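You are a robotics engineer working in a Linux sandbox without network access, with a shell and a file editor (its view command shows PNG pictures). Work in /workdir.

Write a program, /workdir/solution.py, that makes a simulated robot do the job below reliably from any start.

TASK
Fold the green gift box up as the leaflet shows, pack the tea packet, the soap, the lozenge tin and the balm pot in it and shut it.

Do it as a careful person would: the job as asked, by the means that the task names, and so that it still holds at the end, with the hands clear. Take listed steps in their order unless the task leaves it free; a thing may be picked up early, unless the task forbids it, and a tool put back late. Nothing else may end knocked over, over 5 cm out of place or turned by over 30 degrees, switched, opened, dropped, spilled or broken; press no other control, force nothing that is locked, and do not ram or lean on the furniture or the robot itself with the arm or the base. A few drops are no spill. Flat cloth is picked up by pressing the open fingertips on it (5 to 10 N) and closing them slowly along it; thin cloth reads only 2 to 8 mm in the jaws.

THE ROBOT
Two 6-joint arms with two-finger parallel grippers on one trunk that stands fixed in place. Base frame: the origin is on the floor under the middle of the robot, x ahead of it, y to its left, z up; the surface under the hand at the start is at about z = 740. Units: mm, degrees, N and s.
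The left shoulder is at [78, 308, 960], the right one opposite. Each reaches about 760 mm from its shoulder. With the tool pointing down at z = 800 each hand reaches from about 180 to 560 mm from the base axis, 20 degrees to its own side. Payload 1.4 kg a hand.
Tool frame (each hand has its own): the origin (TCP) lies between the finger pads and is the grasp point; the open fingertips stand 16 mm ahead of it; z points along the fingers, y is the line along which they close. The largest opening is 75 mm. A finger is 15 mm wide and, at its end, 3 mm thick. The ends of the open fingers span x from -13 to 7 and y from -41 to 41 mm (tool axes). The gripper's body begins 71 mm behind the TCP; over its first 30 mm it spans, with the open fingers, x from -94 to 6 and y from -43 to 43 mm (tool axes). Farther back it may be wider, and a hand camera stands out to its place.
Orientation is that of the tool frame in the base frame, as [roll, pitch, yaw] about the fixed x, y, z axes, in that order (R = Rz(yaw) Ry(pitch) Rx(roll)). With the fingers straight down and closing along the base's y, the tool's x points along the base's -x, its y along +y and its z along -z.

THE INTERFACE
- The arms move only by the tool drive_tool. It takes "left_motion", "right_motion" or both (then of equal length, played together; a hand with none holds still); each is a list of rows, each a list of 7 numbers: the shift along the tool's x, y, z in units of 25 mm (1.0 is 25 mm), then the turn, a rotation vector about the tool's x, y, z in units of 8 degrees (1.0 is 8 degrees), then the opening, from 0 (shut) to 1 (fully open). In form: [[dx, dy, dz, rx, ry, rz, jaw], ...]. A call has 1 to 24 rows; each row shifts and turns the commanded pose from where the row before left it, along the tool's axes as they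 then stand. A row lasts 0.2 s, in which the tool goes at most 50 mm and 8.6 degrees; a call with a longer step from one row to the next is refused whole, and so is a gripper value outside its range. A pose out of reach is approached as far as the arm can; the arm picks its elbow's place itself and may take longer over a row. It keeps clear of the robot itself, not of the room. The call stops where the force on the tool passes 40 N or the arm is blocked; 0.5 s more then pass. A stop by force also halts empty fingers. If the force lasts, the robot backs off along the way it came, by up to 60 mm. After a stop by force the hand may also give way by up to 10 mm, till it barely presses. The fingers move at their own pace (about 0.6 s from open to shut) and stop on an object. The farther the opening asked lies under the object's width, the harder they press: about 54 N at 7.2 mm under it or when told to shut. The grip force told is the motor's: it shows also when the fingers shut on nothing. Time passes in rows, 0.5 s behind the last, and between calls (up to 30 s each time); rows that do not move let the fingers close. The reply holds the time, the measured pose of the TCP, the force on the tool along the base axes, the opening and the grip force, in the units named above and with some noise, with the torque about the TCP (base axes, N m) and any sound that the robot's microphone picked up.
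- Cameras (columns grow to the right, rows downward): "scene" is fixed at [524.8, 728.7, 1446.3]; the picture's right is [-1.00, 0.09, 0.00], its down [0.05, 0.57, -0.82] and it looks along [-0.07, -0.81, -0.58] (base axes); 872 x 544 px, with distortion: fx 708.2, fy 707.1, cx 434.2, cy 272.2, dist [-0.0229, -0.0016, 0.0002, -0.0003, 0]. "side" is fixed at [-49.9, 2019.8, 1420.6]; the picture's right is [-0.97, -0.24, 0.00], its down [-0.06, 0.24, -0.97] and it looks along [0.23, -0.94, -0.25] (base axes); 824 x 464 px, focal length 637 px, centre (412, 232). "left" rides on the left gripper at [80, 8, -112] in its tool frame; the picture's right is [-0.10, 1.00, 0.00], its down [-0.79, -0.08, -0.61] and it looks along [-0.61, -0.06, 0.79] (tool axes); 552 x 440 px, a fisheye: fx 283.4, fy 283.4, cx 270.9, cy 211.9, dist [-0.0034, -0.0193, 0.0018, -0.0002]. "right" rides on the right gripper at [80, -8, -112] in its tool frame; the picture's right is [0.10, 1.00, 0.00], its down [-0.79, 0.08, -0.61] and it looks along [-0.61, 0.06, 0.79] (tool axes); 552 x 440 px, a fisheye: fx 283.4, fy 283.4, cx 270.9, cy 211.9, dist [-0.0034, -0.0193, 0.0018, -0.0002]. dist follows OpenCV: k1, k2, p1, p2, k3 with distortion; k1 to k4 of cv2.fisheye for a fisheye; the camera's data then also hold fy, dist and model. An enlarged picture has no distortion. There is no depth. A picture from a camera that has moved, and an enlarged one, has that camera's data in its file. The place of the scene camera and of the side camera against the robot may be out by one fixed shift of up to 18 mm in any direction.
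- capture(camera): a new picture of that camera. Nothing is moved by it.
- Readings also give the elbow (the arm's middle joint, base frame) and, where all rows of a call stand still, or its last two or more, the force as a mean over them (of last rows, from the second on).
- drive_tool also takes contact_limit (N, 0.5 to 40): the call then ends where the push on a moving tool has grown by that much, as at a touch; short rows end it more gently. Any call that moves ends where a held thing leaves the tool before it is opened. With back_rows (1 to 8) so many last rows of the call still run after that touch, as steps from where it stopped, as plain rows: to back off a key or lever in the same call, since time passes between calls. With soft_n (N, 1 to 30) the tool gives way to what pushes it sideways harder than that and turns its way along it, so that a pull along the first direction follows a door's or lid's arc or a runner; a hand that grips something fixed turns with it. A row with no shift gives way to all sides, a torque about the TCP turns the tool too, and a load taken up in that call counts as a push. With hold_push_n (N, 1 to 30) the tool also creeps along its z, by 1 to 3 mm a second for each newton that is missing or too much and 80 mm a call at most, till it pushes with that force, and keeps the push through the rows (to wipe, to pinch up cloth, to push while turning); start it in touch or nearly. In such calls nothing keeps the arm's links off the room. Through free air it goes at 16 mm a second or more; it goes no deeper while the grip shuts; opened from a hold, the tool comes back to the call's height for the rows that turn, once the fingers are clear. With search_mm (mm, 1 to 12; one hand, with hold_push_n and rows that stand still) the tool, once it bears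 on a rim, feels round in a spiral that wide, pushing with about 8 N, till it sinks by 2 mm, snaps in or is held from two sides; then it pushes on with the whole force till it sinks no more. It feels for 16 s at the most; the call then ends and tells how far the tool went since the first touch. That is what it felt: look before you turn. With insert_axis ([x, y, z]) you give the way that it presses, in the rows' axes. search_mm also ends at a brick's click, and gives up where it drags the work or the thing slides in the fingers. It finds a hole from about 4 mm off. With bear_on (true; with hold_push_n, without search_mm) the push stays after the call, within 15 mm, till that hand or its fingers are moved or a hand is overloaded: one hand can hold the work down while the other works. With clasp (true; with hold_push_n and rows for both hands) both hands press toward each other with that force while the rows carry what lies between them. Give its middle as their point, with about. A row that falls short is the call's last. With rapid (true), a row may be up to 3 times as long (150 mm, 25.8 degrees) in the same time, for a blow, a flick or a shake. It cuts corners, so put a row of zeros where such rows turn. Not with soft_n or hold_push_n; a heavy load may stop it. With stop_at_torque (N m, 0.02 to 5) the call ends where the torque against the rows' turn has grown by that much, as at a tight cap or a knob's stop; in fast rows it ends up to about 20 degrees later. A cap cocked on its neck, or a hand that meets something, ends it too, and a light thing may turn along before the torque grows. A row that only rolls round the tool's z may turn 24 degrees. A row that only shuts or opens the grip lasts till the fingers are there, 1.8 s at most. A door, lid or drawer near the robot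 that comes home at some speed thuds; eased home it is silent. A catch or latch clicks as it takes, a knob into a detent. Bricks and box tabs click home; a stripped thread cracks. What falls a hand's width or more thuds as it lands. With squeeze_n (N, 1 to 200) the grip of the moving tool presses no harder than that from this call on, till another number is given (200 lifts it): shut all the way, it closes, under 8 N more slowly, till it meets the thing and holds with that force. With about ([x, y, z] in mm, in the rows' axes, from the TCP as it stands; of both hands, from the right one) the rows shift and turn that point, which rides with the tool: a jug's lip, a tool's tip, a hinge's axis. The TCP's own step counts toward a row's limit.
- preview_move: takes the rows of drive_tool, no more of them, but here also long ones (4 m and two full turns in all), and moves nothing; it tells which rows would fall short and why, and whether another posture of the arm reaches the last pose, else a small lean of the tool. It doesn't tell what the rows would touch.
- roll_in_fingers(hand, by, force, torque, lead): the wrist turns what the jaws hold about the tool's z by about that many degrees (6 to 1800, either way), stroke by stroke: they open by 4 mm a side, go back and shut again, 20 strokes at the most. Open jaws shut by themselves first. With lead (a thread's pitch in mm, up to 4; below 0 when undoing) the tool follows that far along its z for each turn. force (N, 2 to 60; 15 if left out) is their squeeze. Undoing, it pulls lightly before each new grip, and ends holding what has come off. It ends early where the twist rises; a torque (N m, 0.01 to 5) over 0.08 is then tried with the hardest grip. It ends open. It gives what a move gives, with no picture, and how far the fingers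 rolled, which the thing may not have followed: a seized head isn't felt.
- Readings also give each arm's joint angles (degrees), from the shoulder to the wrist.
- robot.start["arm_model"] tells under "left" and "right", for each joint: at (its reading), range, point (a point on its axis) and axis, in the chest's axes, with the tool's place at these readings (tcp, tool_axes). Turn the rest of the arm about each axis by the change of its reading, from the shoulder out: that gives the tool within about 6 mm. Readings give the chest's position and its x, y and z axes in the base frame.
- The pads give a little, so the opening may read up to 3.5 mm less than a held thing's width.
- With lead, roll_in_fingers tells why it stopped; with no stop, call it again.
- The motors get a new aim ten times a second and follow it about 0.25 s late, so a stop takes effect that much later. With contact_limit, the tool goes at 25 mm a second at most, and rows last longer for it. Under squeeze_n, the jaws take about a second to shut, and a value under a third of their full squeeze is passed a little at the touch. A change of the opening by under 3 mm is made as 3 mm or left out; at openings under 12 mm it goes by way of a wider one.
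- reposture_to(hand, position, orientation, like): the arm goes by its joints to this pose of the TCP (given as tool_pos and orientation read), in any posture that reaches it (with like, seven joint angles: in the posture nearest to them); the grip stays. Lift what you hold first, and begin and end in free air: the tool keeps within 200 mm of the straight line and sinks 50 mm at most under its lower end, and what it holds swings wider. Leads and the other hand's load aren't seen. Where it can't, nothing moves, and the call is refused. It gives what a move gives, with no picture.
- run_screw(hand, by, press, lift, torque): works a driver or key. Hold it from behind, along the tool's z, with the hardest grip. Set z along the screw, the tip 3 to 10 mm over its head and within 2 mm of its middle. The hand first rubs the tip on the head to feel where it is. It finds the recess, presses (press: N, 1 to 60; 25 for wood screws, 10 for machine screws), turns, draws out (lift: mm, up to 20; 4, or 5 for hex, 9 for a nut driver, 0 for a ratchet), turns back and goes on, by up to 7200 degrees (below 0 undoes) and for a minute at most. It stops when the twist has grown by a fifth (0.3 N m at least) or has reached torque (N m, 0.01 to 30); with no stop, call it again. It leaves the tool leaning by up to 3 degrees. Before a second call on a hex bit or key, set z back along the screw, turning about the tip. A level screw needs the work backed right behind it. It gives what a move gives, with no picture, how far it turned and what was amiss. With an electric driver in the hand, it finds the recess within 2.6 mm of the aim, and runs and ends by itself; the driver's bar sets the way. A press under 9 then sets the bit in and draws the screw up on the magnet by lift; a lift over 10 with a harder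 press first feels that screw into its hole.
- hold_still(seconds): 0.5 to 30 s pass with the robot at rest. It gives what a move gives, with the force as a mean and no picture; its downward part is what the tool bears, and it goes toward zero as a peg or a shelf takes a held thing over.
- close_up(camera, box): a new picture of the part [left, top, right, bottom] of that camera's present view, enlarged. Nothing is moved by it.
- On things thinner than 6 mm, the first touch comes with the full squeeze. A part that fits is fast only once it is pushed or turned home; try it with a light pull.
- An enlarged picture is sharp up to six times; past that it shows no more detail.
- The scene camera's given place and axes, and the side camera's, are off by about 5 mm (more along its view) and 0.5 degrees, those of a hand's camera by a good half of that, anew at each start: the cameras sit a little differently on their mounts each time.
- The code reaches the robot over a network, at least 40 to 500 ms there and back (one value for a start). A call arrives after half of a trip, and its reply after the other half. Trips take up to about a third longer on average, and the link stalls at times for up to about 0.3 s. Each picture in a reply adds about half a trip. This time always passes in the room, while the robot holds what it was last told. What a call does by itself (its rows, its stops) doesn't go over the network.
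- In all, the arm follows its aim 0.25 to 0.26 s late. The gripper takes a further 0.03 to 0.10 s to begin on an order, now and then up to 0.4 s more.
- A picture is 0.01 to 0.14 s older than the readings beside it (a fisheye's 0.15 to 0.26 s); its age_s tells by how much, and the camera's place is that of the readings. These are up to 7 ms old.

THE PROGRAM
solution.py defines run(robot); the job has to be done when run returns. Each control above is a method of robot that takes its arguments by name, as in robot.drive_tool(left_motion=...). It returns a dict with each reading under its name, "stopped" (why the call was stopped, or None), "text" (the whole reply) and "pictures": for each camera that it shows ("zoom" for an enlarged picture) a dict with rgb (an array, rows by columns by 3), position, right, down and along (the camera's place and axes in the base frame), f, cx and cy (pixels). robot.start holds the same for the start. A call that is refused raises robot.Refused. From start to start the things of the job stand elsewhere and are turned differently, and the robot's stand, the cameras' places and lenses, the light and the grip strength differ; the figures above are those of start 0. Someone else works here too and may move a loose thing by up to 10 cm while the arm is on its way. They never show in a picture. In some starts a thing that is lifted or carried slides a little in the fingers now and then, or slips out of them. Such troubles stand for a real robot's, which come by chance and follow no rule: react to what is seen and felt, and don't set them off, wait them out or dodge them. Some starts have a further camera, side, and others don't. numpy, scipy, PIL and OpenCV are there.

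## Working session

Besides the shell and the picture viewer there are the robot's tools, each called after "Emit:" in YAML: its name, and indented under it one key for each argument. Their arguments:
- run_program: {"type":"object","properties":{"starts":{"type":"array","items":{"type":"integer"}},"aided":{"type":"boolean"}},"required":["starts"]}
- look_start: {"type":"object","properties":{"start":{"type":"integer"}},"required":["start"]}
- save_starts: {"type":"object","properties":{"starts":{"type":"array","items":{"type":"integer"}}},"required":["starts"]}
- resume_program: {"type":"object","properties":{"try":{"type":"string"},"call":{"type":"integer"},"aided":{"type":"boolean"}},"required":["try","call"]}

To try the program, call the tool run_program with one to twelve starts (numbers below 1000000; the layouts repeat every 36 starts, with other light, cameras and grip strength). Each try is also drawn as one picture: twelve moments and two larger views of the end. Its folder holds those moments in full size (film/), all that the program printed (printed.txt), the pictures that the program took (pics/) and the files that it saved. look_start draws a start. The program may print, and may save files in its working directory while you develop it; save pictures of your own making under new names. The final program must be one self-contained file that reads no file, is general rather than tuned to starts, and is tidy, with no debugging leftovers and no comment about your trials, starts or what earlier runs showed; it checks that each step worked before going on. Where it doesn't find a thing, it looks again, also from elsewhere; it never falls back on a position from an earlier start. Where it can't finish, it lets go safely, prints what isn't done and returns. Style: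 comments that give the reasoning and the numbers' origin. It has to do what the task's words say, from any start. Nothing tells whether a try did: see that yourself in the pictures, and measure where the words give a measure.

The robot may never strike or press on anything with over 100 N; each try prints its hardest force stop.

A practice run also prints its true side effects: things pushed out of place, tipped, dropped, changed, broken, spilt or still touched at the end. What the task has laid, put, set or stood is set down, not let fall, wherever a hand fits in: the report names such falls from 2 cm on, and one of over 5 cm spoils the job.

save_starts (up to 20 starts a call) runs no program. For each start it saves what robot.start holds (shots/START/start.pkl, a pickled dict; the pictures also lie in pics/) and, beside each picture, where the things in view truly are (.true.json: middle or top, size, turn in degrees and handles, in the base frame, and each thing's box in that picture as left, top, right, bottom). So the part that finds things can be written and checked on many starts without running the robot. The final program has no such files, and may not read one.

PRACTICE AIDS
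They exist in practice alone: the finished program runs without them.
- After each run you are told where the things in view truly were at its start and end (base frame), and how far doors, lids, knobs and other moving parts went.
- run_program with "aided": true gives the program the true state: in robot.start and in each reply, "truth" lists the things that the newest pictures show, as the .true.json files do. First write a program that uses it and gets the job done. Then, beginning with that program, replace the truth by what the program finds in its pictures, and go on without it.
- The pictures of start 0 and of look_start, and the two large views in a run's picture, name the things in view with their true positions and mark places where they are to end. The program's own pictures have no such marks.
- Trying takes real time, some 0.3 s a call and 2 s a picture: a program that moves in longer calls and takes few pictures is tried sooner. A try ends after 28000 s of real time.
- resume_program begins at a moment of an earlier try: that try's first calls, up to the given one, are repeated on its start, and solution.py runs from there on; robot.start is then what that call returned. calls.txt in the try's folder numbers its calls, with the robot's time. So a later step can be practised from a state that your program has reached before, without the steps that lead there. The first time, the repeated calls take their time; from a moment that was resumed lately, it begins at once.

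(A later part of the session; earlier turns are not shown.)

```bash
cd /workdir/src; cat e_bench.py h_run.py; grep -n "agreement\|shares" *.py | cut -c1-200
```

```text
# --------------------------------------------------------------------------
# The workplace: looking, getting about, and keeping the box within reach
# --------------------------------------------------------------------------

X, Y = np.eye(3)[:2]
WALL = 48.4   # the box's height


def pad(side, width):
    """The tip of one finger's pad (tool axes); side is +1 or -1 along the tool's y."""
    return TIP + [0, side * width / 2, 0]


def hand(point, closing, pointing=-UP, at=TIP):
    """The tool's pose with its point `at` at a point, and its y and z as given."""
    x = unit(np.cross(closing, pointing))
    return frame(x, np.cross(unit(pointing), x), unit(pointing), point) @ shift(*-np.asarray(at))


def down(toward, tilt):
    """The direction that leans from straight down toward a level one."""
    return toward * sin(tilt) - UP * cos(tilt)


def stand(foot, toward, tilt, width, side, press=0.0):
    """One fingertip at `foot`; the other lies `toward` from it, raised by a tilt of the hand."""
    at = pad(-side, width)
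    return Way(hand(foot, side * down(toward, tilt + 90), down(toward, tilt), at), width, -press * UP, at)


def bearing(way, press):
    """Way points that land on a way point lightly, and then press."""
    return [way._replace(force=-part * UP) for part in (0, 3, 3, press)]


def leaning(arm, point, roll=0.0, least=0):
    """The most upright open hand that the arm can hold at a point, leaning away from the shoulder."""
    out = arm.outward(point)
    upright = hand(point, turn(UP * (90 + roll))[:3, :3] @ out)
    poses = np.array([turn(np.cross(out, UP) * tilt, point) @ upright for tilt in range(least, 61, 5)])
    return Way(poses[np.minimum(arm.slack(poses), 30).argmax()], WIDE)


class Bench:
    """The robot at the table. Way points are in the box's axes unless a method says otherwise."""

    def __init__(self, robot):
        self.rig = Rig(robot)
        self.left, self.right = self.rig.arms
        self.box = Tracker(self.rig)
        self.lying = {}   # where each of the goods was last seen outside the box
        self.packed = set()
        self.board = None   # the middle of the board on which the goods lie
        self.rims = self.bounds = None   # the lines round the free part of the table

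    def at(self, x, y, z=0.0):
        """A point of the box in the base frame."""
        return apply(self.box.pose, (x, y, z))

    def clearance(self):
        """A height at which the fingertips pass over the box and the goods."""
        return max(self.box.outline()[:, 2].max(), TABLE + 30) + 40

    def go(self, arm, way):
        """Travel to a way point in the base frame."""
        self.rig.move(arm, *self.rig.route(arm, way, self.clearance()), speed=45)

    def play(self, arm, *ways, **options):
        self.rig.move(arm, *(placed(self.box.pose, way) for way in ways), **options)

    def hover(self, arm, way, most=20):
        """Go above a way point with open fingers, and check that no corner is over `most` mm off."""
        way, before = placed(self.box.pose, way), self.box.outline()
        self.go(arm, lifted(way._replace(jaw=WIDE), self.clearance() - way.pose[2, 3]))
        self.look(arm)
        if np.linalg.norm(self.box.outline() - before, axis=1).max() > most:
            raise Setback("the box is not as it was seen before")

    def land(self, arm, way):
        """Come down to a way point that is still in free air."""
        self.rig.settle(arm)
        self.play(arm, way, speed=25)
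        self.rig.settle(arm)

    def park(self, arm):
        """Take a hand out of the other's way and out of the scene camera's view of the work."""
        rest = leaning(arm, arm.points[0] * [1, 1, 0] + [230, 60 if arm is self.left else -130, TABLE + 200])
        if gap(arm.way.pose, rest.pose)[0] > 1:
            self.go(arm, rest)

    def view(self, arm, target, roll=0.0, tilt=0, height=110.0):
        """Bring the hand's camera to where it looks at a point of the base frame."""
        # The camera looks ahead by about 35 degrees, and 560 mm is an easy reach.
        back = max(0.7 * (height - 110), np.linalg.norm((target - arm.points[0])[:2]) - 560)
        self.go(arm, leaning(arm, target + UP * height - arm.outward(target) * back, roll, tilt))

    def glance(self, *arms, scene=False):
        """Bring the box's state up to date without moving; False where it isn't found."""
        if self.box.look(*arms, scene=scene):
            return True
        self.box.expect_place(doubt=40)   # someone may have moved it by 100 mm
        return self.box.look(*arms, scene=True)

    def look(self, *arms, scene=False):
        """Glance at the box; where that fails, search for it from above."""
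        if self.glance(*arms, scene=scene):
            return
        self.withdraw()
        for roll in (0, 70, -70):
            self.view(self.right, self.at(0, 60), roll, height=220)
            if self.box.look(self.right, scene=True):
                raise Setback("the box had to be searched for")
        raise Trouble("the box is lost from sight")

    def withdraw(self):
        """Let go and take both hands away."""
        for arm in self.rig.arms:
            free = Way(arm.pose, min(WIDE, max(20, arm.width + 8)))
            rise = max(0.0, self.clearance() - free.pose[2, 3])
            for ahead in (0, 30):   # close to the trunk a hand can only rise away from it
                with suppress(Setback):
                    self.rig.move(arm, free, free, placed(shift(ahead, 0, rise), free), speed=20)
                    break
        for arm in self.rig.arms:
            with suppress(Setback):
                self.park(arm)

    def achieve(self, done, action, tries):
        """Repeat an action until it is seen to have worked."""
        for _ in range(tries):
            if done():
                return
            try:
                action()
            except Setback as setback:
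                print("Trying again:", setback)
                self.withdraw()
                self.box.expect_place(doubt=15)
                with suppress(Setback):
                    self.view(self.right, self.at(0, 30), height=170)
                    self.look(self.right, scene=True)
        if not done():
            raise Trouble(f"it did not come right in {tries} tries")

    def overviews(self):
        """Pairs of pictures, a hand's from above and the scene camera's, that cover the table."""
        self.park(self.left)
        self.park(self.right)
        scene = self.box.capture()
        for arm, y, roll in ((self.left, 100, 0), (self.right, -120, 0), (self.left, 200, -40),
                             (self.right, 20, 40), (self.right, -300, 0)):
            self.park(self.other(arm))
            self.view(arm, np.array([440, y, TABLE]), roll, height=220)
            yield [self.box.capture(arm), scene]

    def locate(self, *goods):
        """Find goods that lie anywhere before the robot."""
        for pictures in self.overviews():
            found = {good.name: find_good(pictures, good, np.array([420, 0, BOARD]), 380, self.board)
                     for good in goods}
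            self.lying.update({name: pose for name, pose in found.items() if pose is not None})
            goods = [good for good in goods if found[good.name] is None]
            if not goods:
                return
        raise Trouble(f"the {goods[0].name} is not to be seen")

    def survey(self):
        """Find the blank, the goods and the free part of the table."""
        box = self.box
        if not any(box.find_flat_blank(picture) > 0.3 and box.learn([picture])
                   for pictures in chain([[box.capture()]], self.overviews()) for picture in pictures):
            raise Trouble("the blank is not to be seen")
        # Views in several postures of the wrists teach the hands' errors.
        pictures = []
        for arm, views in ((self.right, ((0, 120, 0, 0), (60, 0, 75, 0), (60, 180, -75, 25))),
                           (self.left, ((60, -170, 0, 0), (0, -150, -60, 0)))):
            self.park(self.other(arm))
            for x, y, roll, tilt in views:
                with suppress(Setback):
                    self.view(arm, self.at(x, y), roll, tilt)
                    self.look(arm, scene=bool(roll))   # a hand's first view may be 40 mm off the scene's
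                    pictures += box.latest
        self.locate(*GOODS)
        # The board is under 200 mm long: what lies far from the rest is a cloth of the same colour.
        self.board = np.median([pose[:3, 3] for pose in self.lying.values()], 0)
        for good in GOODS:
            if np.linalg.norm(self.lying[good.name][:3, 3] - self.board) > 130:
                self.locate(good)
        self.park(self.left)
        box.place_cameras(*pictures)
        self.rims, self.bounds = find_room(pictures, box.outline(), np.array([*self.lying.values()])[:, :3, 3])

    def other(self, arm):
        return self.left if arm is self.right else self.right

    def slack(self, places, plan):
        """For each place of the box, the millimetres to spare in reach and room.

        A plan gives for each arm the way points that it has to reach.
        """
        slacks, low = [], []
        for arm, ways in plan.items():
            for way in ways:
                slacks.append(arm.slack(places @ way.pose, placed(self.box.pose, way)))
                tips = apply(way.pose, [pad(side, way.jaw + 10) for side in (1, -1)])
                low += [tip for tip in tips if tip[2] < 10]

        def inside(points, lines):
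            return (lines @ places @ np.c_[points, np.ones(len(points))].T).min((1, 2))

        # Flaps may hang over the table's edge; the base, the lid's middle and fingertips may not.
        return np.min([*slacks, inside([*corners((-70, 70), (-70, 70), [0]), (0, 250, 0), *low], self.rims),
                       inside([*apply(inv(self.box.pose), self.box.outline()), *low], self.bounds)], 0)

    def arrange(self, *needs):
        """Move the box, if need be, to where one plan of each need can be carried out.

        A need is a dict of plans. Gives the key of the first need's best plan.
        """
        def slack(places):
            return np.min([np.max([self.slack(places, plan) for plan in need.values()], 0) for need in needs], 0)

        for least in (6, -3):   # a second move where the first has fallen short
            here = self.box.pose[None]
            if slack(here) >= least:
                break
            grips = [way for way in self.handles() if self.right.slack(here @ way.pose) > 0]
            # The later steps all need the lid to point more or less to the robot's right.
            turns = [step for step in range(-100, 101, 5)
                     if step == 0 or (grips and abs(wrap(self.box.state[2] + step - 175)) < 65)]
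            steps = np.array(corners(*[range(-180, 181, 12)] * 2, turns))
            places = lying(*(steps + self.box.state[Tracker.PLACE]).T)
            room = self.slack(places, {})
            roomy = room >= min(0, room.max() - 15)
            places, spare = places[roomy], slack(places[roomy])
            if grips:
                spare = np.minimum(spare, np.max([self.right.slack(places @ way.pose) + 15 for way in grips], 0))
            best = (np.minimum(spare, 25) - 0.03 * np.linalg.norm(steps[roomy] * [1, 1, 2], axis=1)).argmax()
            if spare[best] < slack(here) + 8:   # a smaller gain is lost in the move's own error
                break
            self.carry(places[best], grips) if grips else self.slide(places[best])
        return max(needs[0], key=lambda key: min(20, self.slack(self.box.pose[None], needs[0][key])))

    def slide(self, goal):
        """Draw the blank over the table under a fingertip, which cannot turn it."""
        arm, box = self.right, self.box
        across = np.cross(UP, arm.outward(self.at(0, 30))) @ box.pose[:3, :3]
        way = stand(np.array([0, 30, HALF]), across, 0, 10, 1)
        self.go(arm, placed(box.pose, lifted(way, 70)))
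        self.land(arm, lifted(way, 8))
        # The pad grips the card better than the table does, which takes 0.75 of the press.
        force = 6 * (0.75 * unit((goal - box.pose)[:3, 3]) - UP)
        self.play(arm, *bearing(way, 6))
        self.rig.move(arm, *(placed(pose, way)._replace(force=force) for pose in (box.pose, goal)), speed=12)
        box.expect_place(shift(*(arm.pose - arm.way.pose)[:3, 3]) @ goal, 15)
        self.rig.move(arm, Way(arm.pose), lifted(Way(arm.pose, WIDE), 100))
        self.look(arm, scene=True)

    def handles(self):
        """Ways for the open hand to stand astride a raised side, the nearer side first."""
        height = 28 if self.packed else 18   # above the goods
        return [Way(hand(PANELS[fold].hinge + height * UP, side * X, down(Y, tilt)), 40)
                for fold in ("right side", "left side") if self.box.angle(fold) > 70
                for tilt in (0, 15, -15) for side in (1, -1)]

    def carry(self, goal, grips):
        """Move the box by one of its sides."""
        arm, box = self.right, self.box
        free = max(grips, key=lambda way: min(10, *arm.slack(np.array([box.pose, goal]) @ way.pose)))
        self.park(self.left)
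        self.hover(arm, free)
        self.land(arm, free)
        self.play(arm, free._replace(jaw=0), squeeze_n=20)
        self.rig.move(arm, placed(goal, free._replace(jaw=0)), speed=15, spin=4)
        box.expect_place(goal, 12)
        self.play(arm, free, free, lifted(free, 40), lifted(free._replace(jaw=WIDE), 90))
        self.look(arm, scene=True)



def run(robot):
    job = Job(robot)
    steps = job.steps()
    for index, (_, step) in enumerate(steps):
        try:
            step()
        except (Trouble, robot.Refused) as trouble:
            with suppress(Trouble, robot.Refused):
                job.withdraw()
            print(f"Stopped because {trouble}. Not done: {'; '.join(what for what, _ in steps[index:])}.")
            return
    print("The box is folded, packed and shut.")
c_see.py:416:        self.agreement = 0, 0
c_see.py:429:                self.agreement = int(found.sum()), int(shown.sum())
d_goods.py:71:    poses, shares = zip(*(fit_good([picture], likes, good, shift(*sight / sight[2] * rise) @ near, most / 4)
d_goods.py:73:    scores = shares - (rises / 45) ** 2
d_goods.py:107:    find_good.shares = [round(float(f[1]), 2) for f in fits]
g_job.py:72:        # The hand's own picture alone, since only that shares the hand's errors.
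t1.py:6:    print(i,round(sc,2),ok,tr.agreement,e,round(t1-t,1),round(time.time()-t1,1),end=' | ' if i%2==0 else '\n')
t10.py:6:    p=find_good(ps,g,c,reach); print(a,find_good.shares,None if p is None else (p[:2,3]-T[name]['centre'][:2],round(wrap(heading(*p[:2,0])-T[name]['yaw'],180))))
t12.py:4:    print(f,b.learn(ps),b.agreement,[(round(b.angle(k)),ta.get(k)) for k in SHUT],b.state[:3],true_box(t))
t2.py:9:            print(f[-11:-4],ok,tr.agreement,arm.name in tr.mounts,e,'innov',(inv(tr.pose)@arm.pose-rel)[:3,3],round(time.time()-t,1))
t2.py:17:    print(f,ok,tr.agreement,tr.state[:3]-b,round(tr.angle('right side'),1),true_angles(k['truth'])['right side'],(arm.pose-arm.reading)[:3,3],round(time.time()-t,1))
t3.py:9:    print(n,ok,b.agreement,round(time.time()-t,1),b.state[:3],true_box(truth) if truth else '',' '.join(f'{SHORT[f]}:{b.angle(f):.0f}'+(f'({ta[f]:.0f})' if abs(ta.get(f,b.angle(f))-b.angle(f))
t4.py:8:        if q is None: out.append(f'--{find_good.shares}')
t4.py:11:            out.append(f"{'BAD' if e>10 else ''}{e:.0f}/{wrap(heading(*q[:2,0])-t['yaw'],180) if g.size[0]!=46 else 0:.0f}{find_good.shares}")
t9.py:21:    return run,n,ok,b.agreement,bad,e,np.abs(list(d.values()) or [0]).clip(0,10).mean()
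z_dev.py:58:    log(r.n,' look',''.join(p.arm.name[0] if p.arm else 's' for p in pictures),'' if ok else 'FAILED','%d/%d'%self.agreement,' '.join(f'{v:.0f}' for v in self.state[:3]%[1e9,-1e9,360]),err
z_dev.py:67:    log(r.n,' look',good.name,reach,find_good.shares,'FAILED' if p is None else e); return p
```

```bash
cd /workdir/src; cat f_fold.py
```

```text
# --------------------------------------------------------------------------
# Folding
# --------------------------------------------------------------------------

def set_after(peak):
    """The angle that a crease keeps of the largest one it had: about half, and 0.6 if held there."""
    return max(0.0, 0.53 * (peak - 4))


def astride(fold, side):
    """Makes way points with one fingertip `foot` mm inside a crease and the other beyond it."""
    panel = PANELS[fold]
    # The fingers are wedges of 37 degrees: set upright, they pass between the ears, and the wings.
    aside = turn((0, -18 * abs(panel.out[1]), 0), TIP)

    def way(foot, tilt, width, press=0.0):
        standing = stand(panel.hinge + HALF * UP - foot * panel.out, panel.out, tilt, width, side, press)
        return standing._replace(pose=standing.pose @ aside)

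    return way


# Which way the tool's y points where it matters: clear of the ears, and of the tuck.
SIDES = {"front": [1], "top": [1], "inner": [1], "right wing": [1], "left wing": [-1]}
# The tray's folds once the tabs are home, as measured on the folded box.
TRAY = {"front": 89.6, "top": 84, "inner": 96, "right side": 89.3, "left side": 89.3,
        "right front ear": 90, "left front ear": 90}
# The same for the lid, which sinks until its wings stand on the base.
SHUT = {"back": 87.7, "lid": 94.8, "tuck": 85}
AJAR = 62   # the lid's angle while the tuck is led in; past 72 its edge would meet the front wall
SPRUNG = {fold: set_after(90) for fold in ("back", "lid")}   # a lid that has not held


class Folder(Bench):
    """The ways of folding the card. Each ends with a look at what it has done."""

    def flap(self, fold):
        """A flap's length, and its angle to the table."""
        panel = PANELS[fold]
        if fold == "inner":
            return 47.5, self.box.angle("top") + self.box.angle("inner")
        if fold == "front":   # the finger meets the far crease of the wall's top
            return 53.0, self.box.angle("front") + 4
        return ((panel.outline - panel.hinge[:2]) @ panel.out[:2]).max(), self.box.angle(fold)

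    def straddle(self, fold, foot, tilt):
        """Get the box to where the right hand can tilt astride a crease; gives its way maker."""
        ways = [astride(fold, side) for side in SIDES.get(fold, (1, -1))]
        return self.arrange({way: {self.right: [lifted(way(foot, 0, WIDE), 70), way(foot, 0, WIDE, 20),
                                                way(foot, tilt, 50, 20)]} for way in ways})

    def see_flap(self, fold, angle, doubt):
        """Look at a flap that has been worked on; what hangs on it may have been bent too."""
        self.box.expect_place()
        for other in FOLDS:
            if fold in lineage(other) and other != "top":
                self.box.expect(other, doubt=8)
            elif "front" in lineage(fold) and "side" in other:   # the hand may have brushed them
                self.box.expect(other, doubt=5)
        self.box.expect(fold, angle, doubt)
        self.look(self.right, scene=True)

    def pinch(self, fold, most):
        """Turn a flap up, to `most` degrees, between a finger on its parent and one behind its edge.

        A low flap only comes up a little and slips off, but keeps a part of
        that, so each pinch gets a better hold than the one before.
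        """
        arm, press, squeeze = self.right, 22.0, 14   # pressed harder than pulled, the inner fingertip stays put
        way = self.straddle(fold, 25, 32)
        length, start = self.flap(fold)
        edge = length * max(0, cos(start))
        low = start < 10   # then the outer fingertip has to bear on the table to catch the edge
        first = -2.5 if low else 2
        foot = min(WIDE - edge - (6 if low else 3), 0.85 * length)
        wide = way(foot if low else min(foot, WIDE - edge - 15), first, WIDE)
        self.hover(arm, wide)
        self.land(arm, lifted(wide, 6))
        landed = way(foot, first, WIDE, press)
        landed = landed._replace(at=pad(-np.sign(landed.at[1]), 30)) if low else landed
        self.play(arm, lifted(landed, 4), *bearing(landed, press), speed=10)
        width, jaw = foot + edge, foot + edge - 32
        self.play(arm, way(foot, first, width, press)._replace(jaw=jaw, at=landed.at), squeeze_n=squeeze)
        # While the edge sticks to the pad, tilting the hand about the inner fingertip
        # turns the flap. Once it leads the hand by 50 degrees it slides, and the jaws shut.
        ways, tilt, lead = [way(foot, 4, width, press)._replace(jaw=jaw)], 4, start
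        while tilt < 40 and (lead < 56 or tilt < 24):
            if not arm.reaches(placed(self.box.pose, way(foot, tilt + 4, width, press))):
                break
            tilt += 4
            lead = asin(min(0.95, sin(start - first) + foot * (sin(tilt) - sin(first)) / length))
            width = min(width, foot * cos(tilt) + length * cos(lead))
            ways.append(way(foot, tilt, width - 4, press)._replace(jaw=jaw))
        self.play(arm, *ways)
        peak = tilt + lead
        if lead > 46 or (lead > 30 and arm.width < jaw + 2):
            # The card and the pads' give take 5 mm of the opening.
            least = np.clip(foot * cos(tilt) + length * cos(most - tilt) + 5, 9, max(9, arm.width))
            self.play(arm, *(way(foot, tilt, w, press) for w in np.linspace(arm.width, least, 8)[1:]), squeeze_n=20)
            peak = tilt + acos((arm.width - 5 - foot * cos(tilt)) / length)
        opening = np.linspace(arm.width, WIDE, int((WIDE - arm.width) / 15) + 2)
        self.play(arm, *(way(foot, tilt, w, 6) for w in opening), way(foot, tilt, WIDE),
                  lifted(way(foot - 8, tilt, WIDE), 15), lifted(way(20, tilt / 2, WIDE), length + 15),
                  lifted(way(foot, 0, WIDE), length + 50))
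        kept = (start + set_after(peak)) / 2
        if fold == "inner":   # the stiffer crease next to it takes a sixth
            self.box.expect("top", kept / 6, 4)
            kept *= 5 / 6
        self.see_flap(fold, kept, 8 + abs(set_after(peak) - start) / 4)

    def flatten(self, fold, tilt, hold):
        """Lay a half raised flap over onto its parent, so that it springs back to upright.

        The hand's `tilt` sets how low the outer fingertip holds it for `hold` seconds.
        """
        arm = self.right
        length, start = self.flap(fold)
        foot = length + 7
        way = self.straddle(fold, foot, 26)
        wide = way(min(foot, WIDE - length * cos(start) - 15), 6, WIDE)
        self.hover(arm, wide)
        self.land(arm, lifted(wide, 6))
        self.play(arm, lifted(way(foot, 8, WIDE), 4), *bearing(way(foot, 8, WIDE), 18), speed=10)
        self.play(arm, *(way(foot, 24, width, 18) for width in range(62, 19, -6)), squeeze_n=25)
        if tilt < 24:
            self.play(arm, way(foot, tilt, 22, 18), way(foot, tilt, 22, 18)._replace(at=TIP))
        self.rig.wait(hold)
        self.play(arm, way(foot, 24, 20, 10), *(way(foot, 24, width, 8) for width in range(30, 76, 9)),
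                  way(foot, 16, WIDE), lifted(way(40, 12, WIDE), 20), lifted(way(40, 0, WIDE), length + 50))
        self.see_flap(fold, 90, 8)

    def fold_ear(self, fold, hold, release):
        """Take an ear by its faces and roll the wrist about its upright crease.

        It is held at 165 degrees for `hold` seconds, and let go at `release`
        degrees, since bending it back any farther would undo the crease.
        """
        box, panel = self.box, PANELS[fold]
        inward = -np.sign(panel.hinge[0]) * X
        corner = -86.3 * inward + panel.hinge[1] * Y
        up = -down(inward, 90 - np.clip(box.angle(panel.parent), 87, 90))
        axis = up * np.cross(panel.out, inward)[2]
        length, start = self.flap(fold)
        # The wrist's range leaves one way round for each ear: the fingers' broad
        # side points to the tip of a right ear, and to the crease of a left one.
        ahead, radius, height = (-panel.out, 30, 22) if fold.startswith("right") else (panel.out, length - 4, 28)
        flat = hand(corner + height * up + radius * panel.out, np.cross(ahead, up), -up)

        def way(angle, jaw=0.0, press=0.0):
            # Pressing down through the ear keeps the box from turning along.
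            pose = turn(axis * angle, corner) @ flat
            return Way(pose, jaw, -press * UP, apply(inv(pose), corner - panel.out * max(0, angle) * 0.3))

        keys = [lifted(way(start), 60), way(80), way(165, 0, 14)]
        arm = self.arrange({arm: {arm: keys} for arm in (self.right, self.left)})
        self.park(self.other(arm))
        self.hover(arm, way(start))
        start = box.angle(fold)
        self.land(arm, way(start, 40))
        self.play(arm, way(start), squeeze_n=40)
        self.play(arm, *(way(angle, 0, 6 + angle / 20) for angle in np.linspace(start, 165, 14)))
        self.rig.wait(hold)
        self.play(arm, *(way(angle, 0, (angle - 70) / 8) for angle in np.linspace(150, release, 4)),
                  way(release), way(release, 30), way(release, 30), lifted(way(release, 30), 55))
        self.play(arm, lifted(way(50, WIDE), 80))   # from here the ear is not seen edge on
        box.expect_place(doubt=15)
        box.expect(panel.parent)
        box.expect(fold, 80, 20)
        self.look(arm, scene=True)
        self.park(self.left)

    def crease_top(self):
        """Crease the wall's top, which is too narrow to yield before the inner wall does.

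        The fingertips clamp the 6 mm strip right at the table, like a folding brake, and tip it.
        """
        arm, press = self.right, 22.0
        way = self.straddle("top", 10, 40)
        self.hover(arm, way(18, 2, WIDE))
        self.land(arm, lifted(way(18, 2, WIDE), 6))
        self.play(arm, *bearing(way(18, 2, WIDE), press), speed=10)
        self.play(arm, way(18, 10, 50, press), way(18, 10, 30, press), squeeze_n=200)
        for hold in (0, 0, 0, 0, 3, 15):   # each round gains on the last, up to 105 degrees
            self.play(arm, way(18, 0, 24, press), way(8, 0, 12, press), way(1, 0, 2, press)._replace(jaw=0), speed=6)
            self.play(arm, way(1, 40, 2, 14)._replace(jaw=0))
            self.rig.wait(hold + 0.5)
            self.play(arm, way(4, 15, 14), lifted(way(18, 0, 34), 3))
            self.play(arm, *bearing(way(18, 0, 34), press), speed=10)
        self.play(arm, way(18, 0, 34), lifted(way(15, 0, 60), 90), lifted(way(15, 0, WIDE), 100))
        self.box.expect("inner", 40)
        self.see_flap("top", 58, 1)

    def roll_front(self):
        """Stand the front wall up and roll the inner wall over the ears, with the left hand.

        One fingertip follows the wall's outside while the other leads the inner
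        wall over and down; the right hand holds the base meanwhile.
        """
        left, right, box = self.left, self.right, self.box
        start = box.angle("front")

        def way(aside, front, radius, lean, width, force=(0, 0), off=2.0):
            at = pad(1, width)
            point = PANELS["front"].hinge + 10 * X - radius * down(Y, 90 - front) + off * down(Y, -front)
            # Leaning sideways gives the reach that is lost as the hand comes upright.
            tilt = aside * np.clip(1 - lean / 30, 0, 1)
            pose = hand(point, -down(Y, lean + 90), down(Y, lean) * cos(tilt) - X * sin(tilt), at)
            return Way(pose, width, (0, *force), at)

        rolling = [(start, 85, 52, 52, (0, 0), 9), (start, 37, 52, 52, (0, 0), 9), (start + 5, 37, 52, 45),
                   (70, 37, 42, 45, (2, 0)), (90, 37, 30, 45, (4, 0)), (90, 37, 0, 42, (4, -2)),
                   (90, 26, 0, 31, (2, -4)), (90, 18, 0, 19, (1, -2))]
        leaving = [(90, 16, 0, 30, (0, 0), 12), (90, 70, 0, 50, (0, 0), 22), (70, 130, 20, WIDE, (0, 0), 22)]
        pin = stand(np.array([18, 30, HALF]), -Y, 30, 14, 1, 16)
        aside = self.arrange({aside: {left: [way(aside, *key) for key in rolling + leaving], right: [pin]}
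                              for aside in (30, 40)})
        first, *rest = (way(aside, *key) for key in rolling)
        self.go(right, placed(box.pose, lifted(pin, 70)))
        self.land(right, lifted(pin, 8))
        self.play(right, *bearing(pin, 16))
        box.expect_place(doubt=4)
        self.hover(left, first, 40)   # the inner wall is hard to make out
        self.land(left, first)
        clicks = self.rig.clicks
        box.watch_creases("front", "top")
        box.outcomes = [TRAY, {"front": 50, "inner": 55}]   # it will hold, or spring open again
        for step in rest:   # the pause after each lets the soft arm catch up
            self.play(left, step, speed=12, squeeze_n=200)
        # Light strokes down the inner wall draw the tabs over the base and into their
        # slots. A hard squeeze would flatten the wall's top and lift them out.
        for lean, squeeze in ((0, 8), (-8, 8), (-8, 8), (-12, 10), (-8, 12), (-12, 16), (-8, 8)):
            if self.rig.clicks < clicks + 2:
                loose = way(aside, 90, 18, lean, 20, off=5 - lean / 2)
                shut = way(aside, 90, 18, lean, 8 - lean / 2, off=1 - lean / 2)._replace(jaw=0)
                self.play(left, loose, speed=12)
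                self.play(left, shut, shut, shut, squeeze_n=squeeze)
                # The push is eased before the fingers open, or they would shoot down on the base.
                self.play(left, *(shut._replace(force=-push * UP) for push in (22, 22, 22, 22, 22, 10)))
                self.play(left, shut._replace(jaw=20, force=-10 * UP), loose._replace(force=-8 * UP), loose)
        self.play(left, *(way(aside, *key) for key in leaving), speed=15, squeeze_n=200)
        self.play(right, lifted(pin, 0), lifted(pin, 60))
        self.park(right)
        box.expect_place()
        self.look(left, scene=True)
        self.park(left)
        if box.angle("front") > 80:
            self.press_tabs()
        else:   # green against green, these two do not show
            box.expect("top", 58)
            box.expect("inner", 55)

    def press_tabs(self):
        """Press on the wall's top: it takes about 25 N to click the tabs into their slots."""
        arm = self.right
        end = np.array([-2.5, 0, 14.8])   # the middle of the fingers' ends, which slope by 12 degrees
        ways = {side: Way(hand((0, -72, WALL + 2), side * X, -UP, end) @ turn((0, 12, 0), end), 3, -28 * UP, end)
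                for side in (1, -1)}
        way = ways[self.arrange({side: {arm: [lifted(way, 40), way]} for side, way in ways.items()})]
        self.hover(arm, way)
        self.land(arm, lifted(way, 8))
        self.play(arm, *bearing(way, 28), way, way)
        self.play(arm, lifted(way, 0), lifted(way._replace(jaw=WIDE), 60))
        self.box.expect_place(doubt=4)
        self.look(arm, scene=True)

    def crease_back(self):
        """Break the crease of the back wall by tipping the empty tray over it.

        Otherwise a push on the lid would bend only the lid's own crease.
        """
        arm, hinge = self.right, PANELS["back"].hinge
        first = hand((0, -72.6, 24), -Y, down(-X, 33))

        def way(angle, jaw=0.0):
            pose = turn(-X * angle, hinge) @ first
            return Way(pose, jaw, -1.5 * sin(angle) * UP, apply(inv(pose), hinge))

        self.arrange({"back": {arm: [lifted(way(0), 60), way(0), way(40), way(78)]}})
        self.hover(arm, way(0))
        self.land(arm, way(0, 45))
        self.play(arm, way(0), squeeze_n=30)
        tipping = [way(angle) for angle in np.linspace(0, 78, 12)]
        self.play(arm, *tipping)
        self.rig.wait(8)
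        self.play(arm, *tipping[::-1], way(0), way(0, 45), way(0, 45), lifted(way(0, 45), 50), lifted(way(0, WIDE), 90))
        self.box.expect_place(doubt=10)
        self.box.expect("back", 32, 10)   # the lid's weight takes a few degrees
        self.box.expect("lid")
        self.look(arm, scene=True)

    def shut_lid(self):
        """Wipe the back wall and the lid over with the right hand; the left leads the tuck in."""
        left, right, box = self.left, self.right, self.box

        def finger(y, z, lean, push=0.0):
            return Way(hand((0, y, z), -Y, down(Y, lean)), 3, push * Y)

        def wiper(back, lid, radius=62, push=0.0, pull=0.0, off=0.0):
            # One fingertip is on the lid, `radius` from its crease; the other trails
            # it to the middle of the back wall and holds that upright.
            angles = [{"back": back, "lid": lid}.get(fold, 0) for fold in FOLDS]
            pose = panel_poses(np.eye(4), angles)[NAMES.index("lid")]
            point = apply(pose, PANELS["lid"].hinge + (0, radius, -2 - off))
            span = (0, 77, 32) - point
            lean = min(50, heading(span[1], -span[2]) % 360)
            width = np.clip(min(np.linalg.norm(span), (point[2] - 30) / sin(lean)), 3, WIDE)
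            at = pad(1, width)
            tool = hand(point, down(-Y, lean + 90), down(-Y, lean) * cos(25) - X * sin(25), at)
            return Way(tool, width, pose[:3, 2] * push - pull * Y, at)

        back, lid = box.angle("back"), box.angle("lid")
        if lid < 25:
            keys = [(back, lid, 120, 0, 0, 20), (back + 5, lid, 120, 0.3, 0, 0), (85, lid, 95, 1, 0, 0),
                    (90, 25, 65, 1.6, 0, 0), (90, 45, 62, 1.8, 0, 0)]
        else:   # once creased, a lid pushed far out would fold first and bring its wings down on the ears
            keys = [(back, lid, 10, 0, 0, 20), (back + 5, lid, 10, 0, 0.3, 0), (90, lid, 10, 0.5, 2.5, 0),
                    (90, lid, 62, 0.5, 1.5, 0)]
        keys.append((90, AJAR, 62, 1.8, 0.5, 0))
        behind, fence = wiper(back, lid, 185, off=20), finger(-80, 25, 45)
        # The side of the finger takes the tuck's edge along its arc, over the front wall.
        top = 72 + 0.7 * max(0, 50 - box.angle("tuck"))
        leading = [finger(y, z, 20, push) for y, z, push in (
            (-108, top, 0), (-101, top - 1, 0), (-94, top - 2, 0.2), (-88, 69, 0.5), (-82, 67, 1),
            (-76, 66, 1.5), (-70, 65, 2), (-65, 64, 2.5), (-60, 64, 3))]
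        leaving = [wiper(90, 45, 90, off=25), wiper(45, 40, 160, off=30)]
        self.arrange({"lid": {right: [behind, wiper(90, 90), *leaving, *(wiper(*key) for key in keys)],
                              left: [fence, leading[-1]]}})
        self.park(left)
        self.go(right, placed(box.pose, behind))
        self.land(right, wiper(*keys[0]))
        self.hover(left, finger(-102, 25, 45))
        self.land(left, finger(-102, 25, 45))
        self.play(left, fence, speed=10)   # it keeps the box from sliding away
        box.watch_creases("back", "lid", "right side", "left side")
        for fold, angle in SPRUNG.items():   # from here on the hands have to clear an upright lid
            box.expect(fold, angle, 15)
        box.expect("tuck", doubt=12)
        for a, b in zip(keys, keys[1:]):
            self.play(right, *(wiper(*key) for key in np.linspace(a, b, 5)[1:]), speed=12)
        self.play(left, finger(-120, 35, 45), finger(-115, top, 20))
        self.rig.settle(left)
        for lefts, rights in (
                (leading, [wiper(90, AJAR, 62, 1.8, pull) for pull in np.linspace(0.5, 2, 9)]),
                ([finger(-61, 61, 20, 3)], [wiper(90, lid, 62, max(1.8, lid / 4 - 15), 2) for lid in np.linspace(AJAR, 82, 8)]),
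                ([finger(-70, 61, 20, 1), finger(-95, 64, 20)], [wiper(90, 85, 62, 5, 1.5)])):
            self.rig.move_both({left: [placed(box.pose, way) for way in lefts],
                                right: [placed(box.pose, way) for way in rights]}, speed=8)
        self.play(right, wiper(90, 90, 62, 6, 1.5), wiper(90, 90, 62, 10, 1.5), speed=8)
        self.rig.wait(15)   # the creases settle, and then the tuck's friction holds the lid
        free = wiper(90, 90)._replace(pose=shift(0, 10, 8) @ wiper(90, 90).pose)
        # The hand goes back the way it came, since the lid may follow it.
        self.play(right, wiper(90, 90), free, *leaving)
        self.play(left, finger(-110, 130, 30)._replace(jaw=WIDE))
        self.park(right)
        box.expect_place(doubt=10)
        box.outcomes = [SHUT, SPRUNG]
        self.look(left, scene=True)
```

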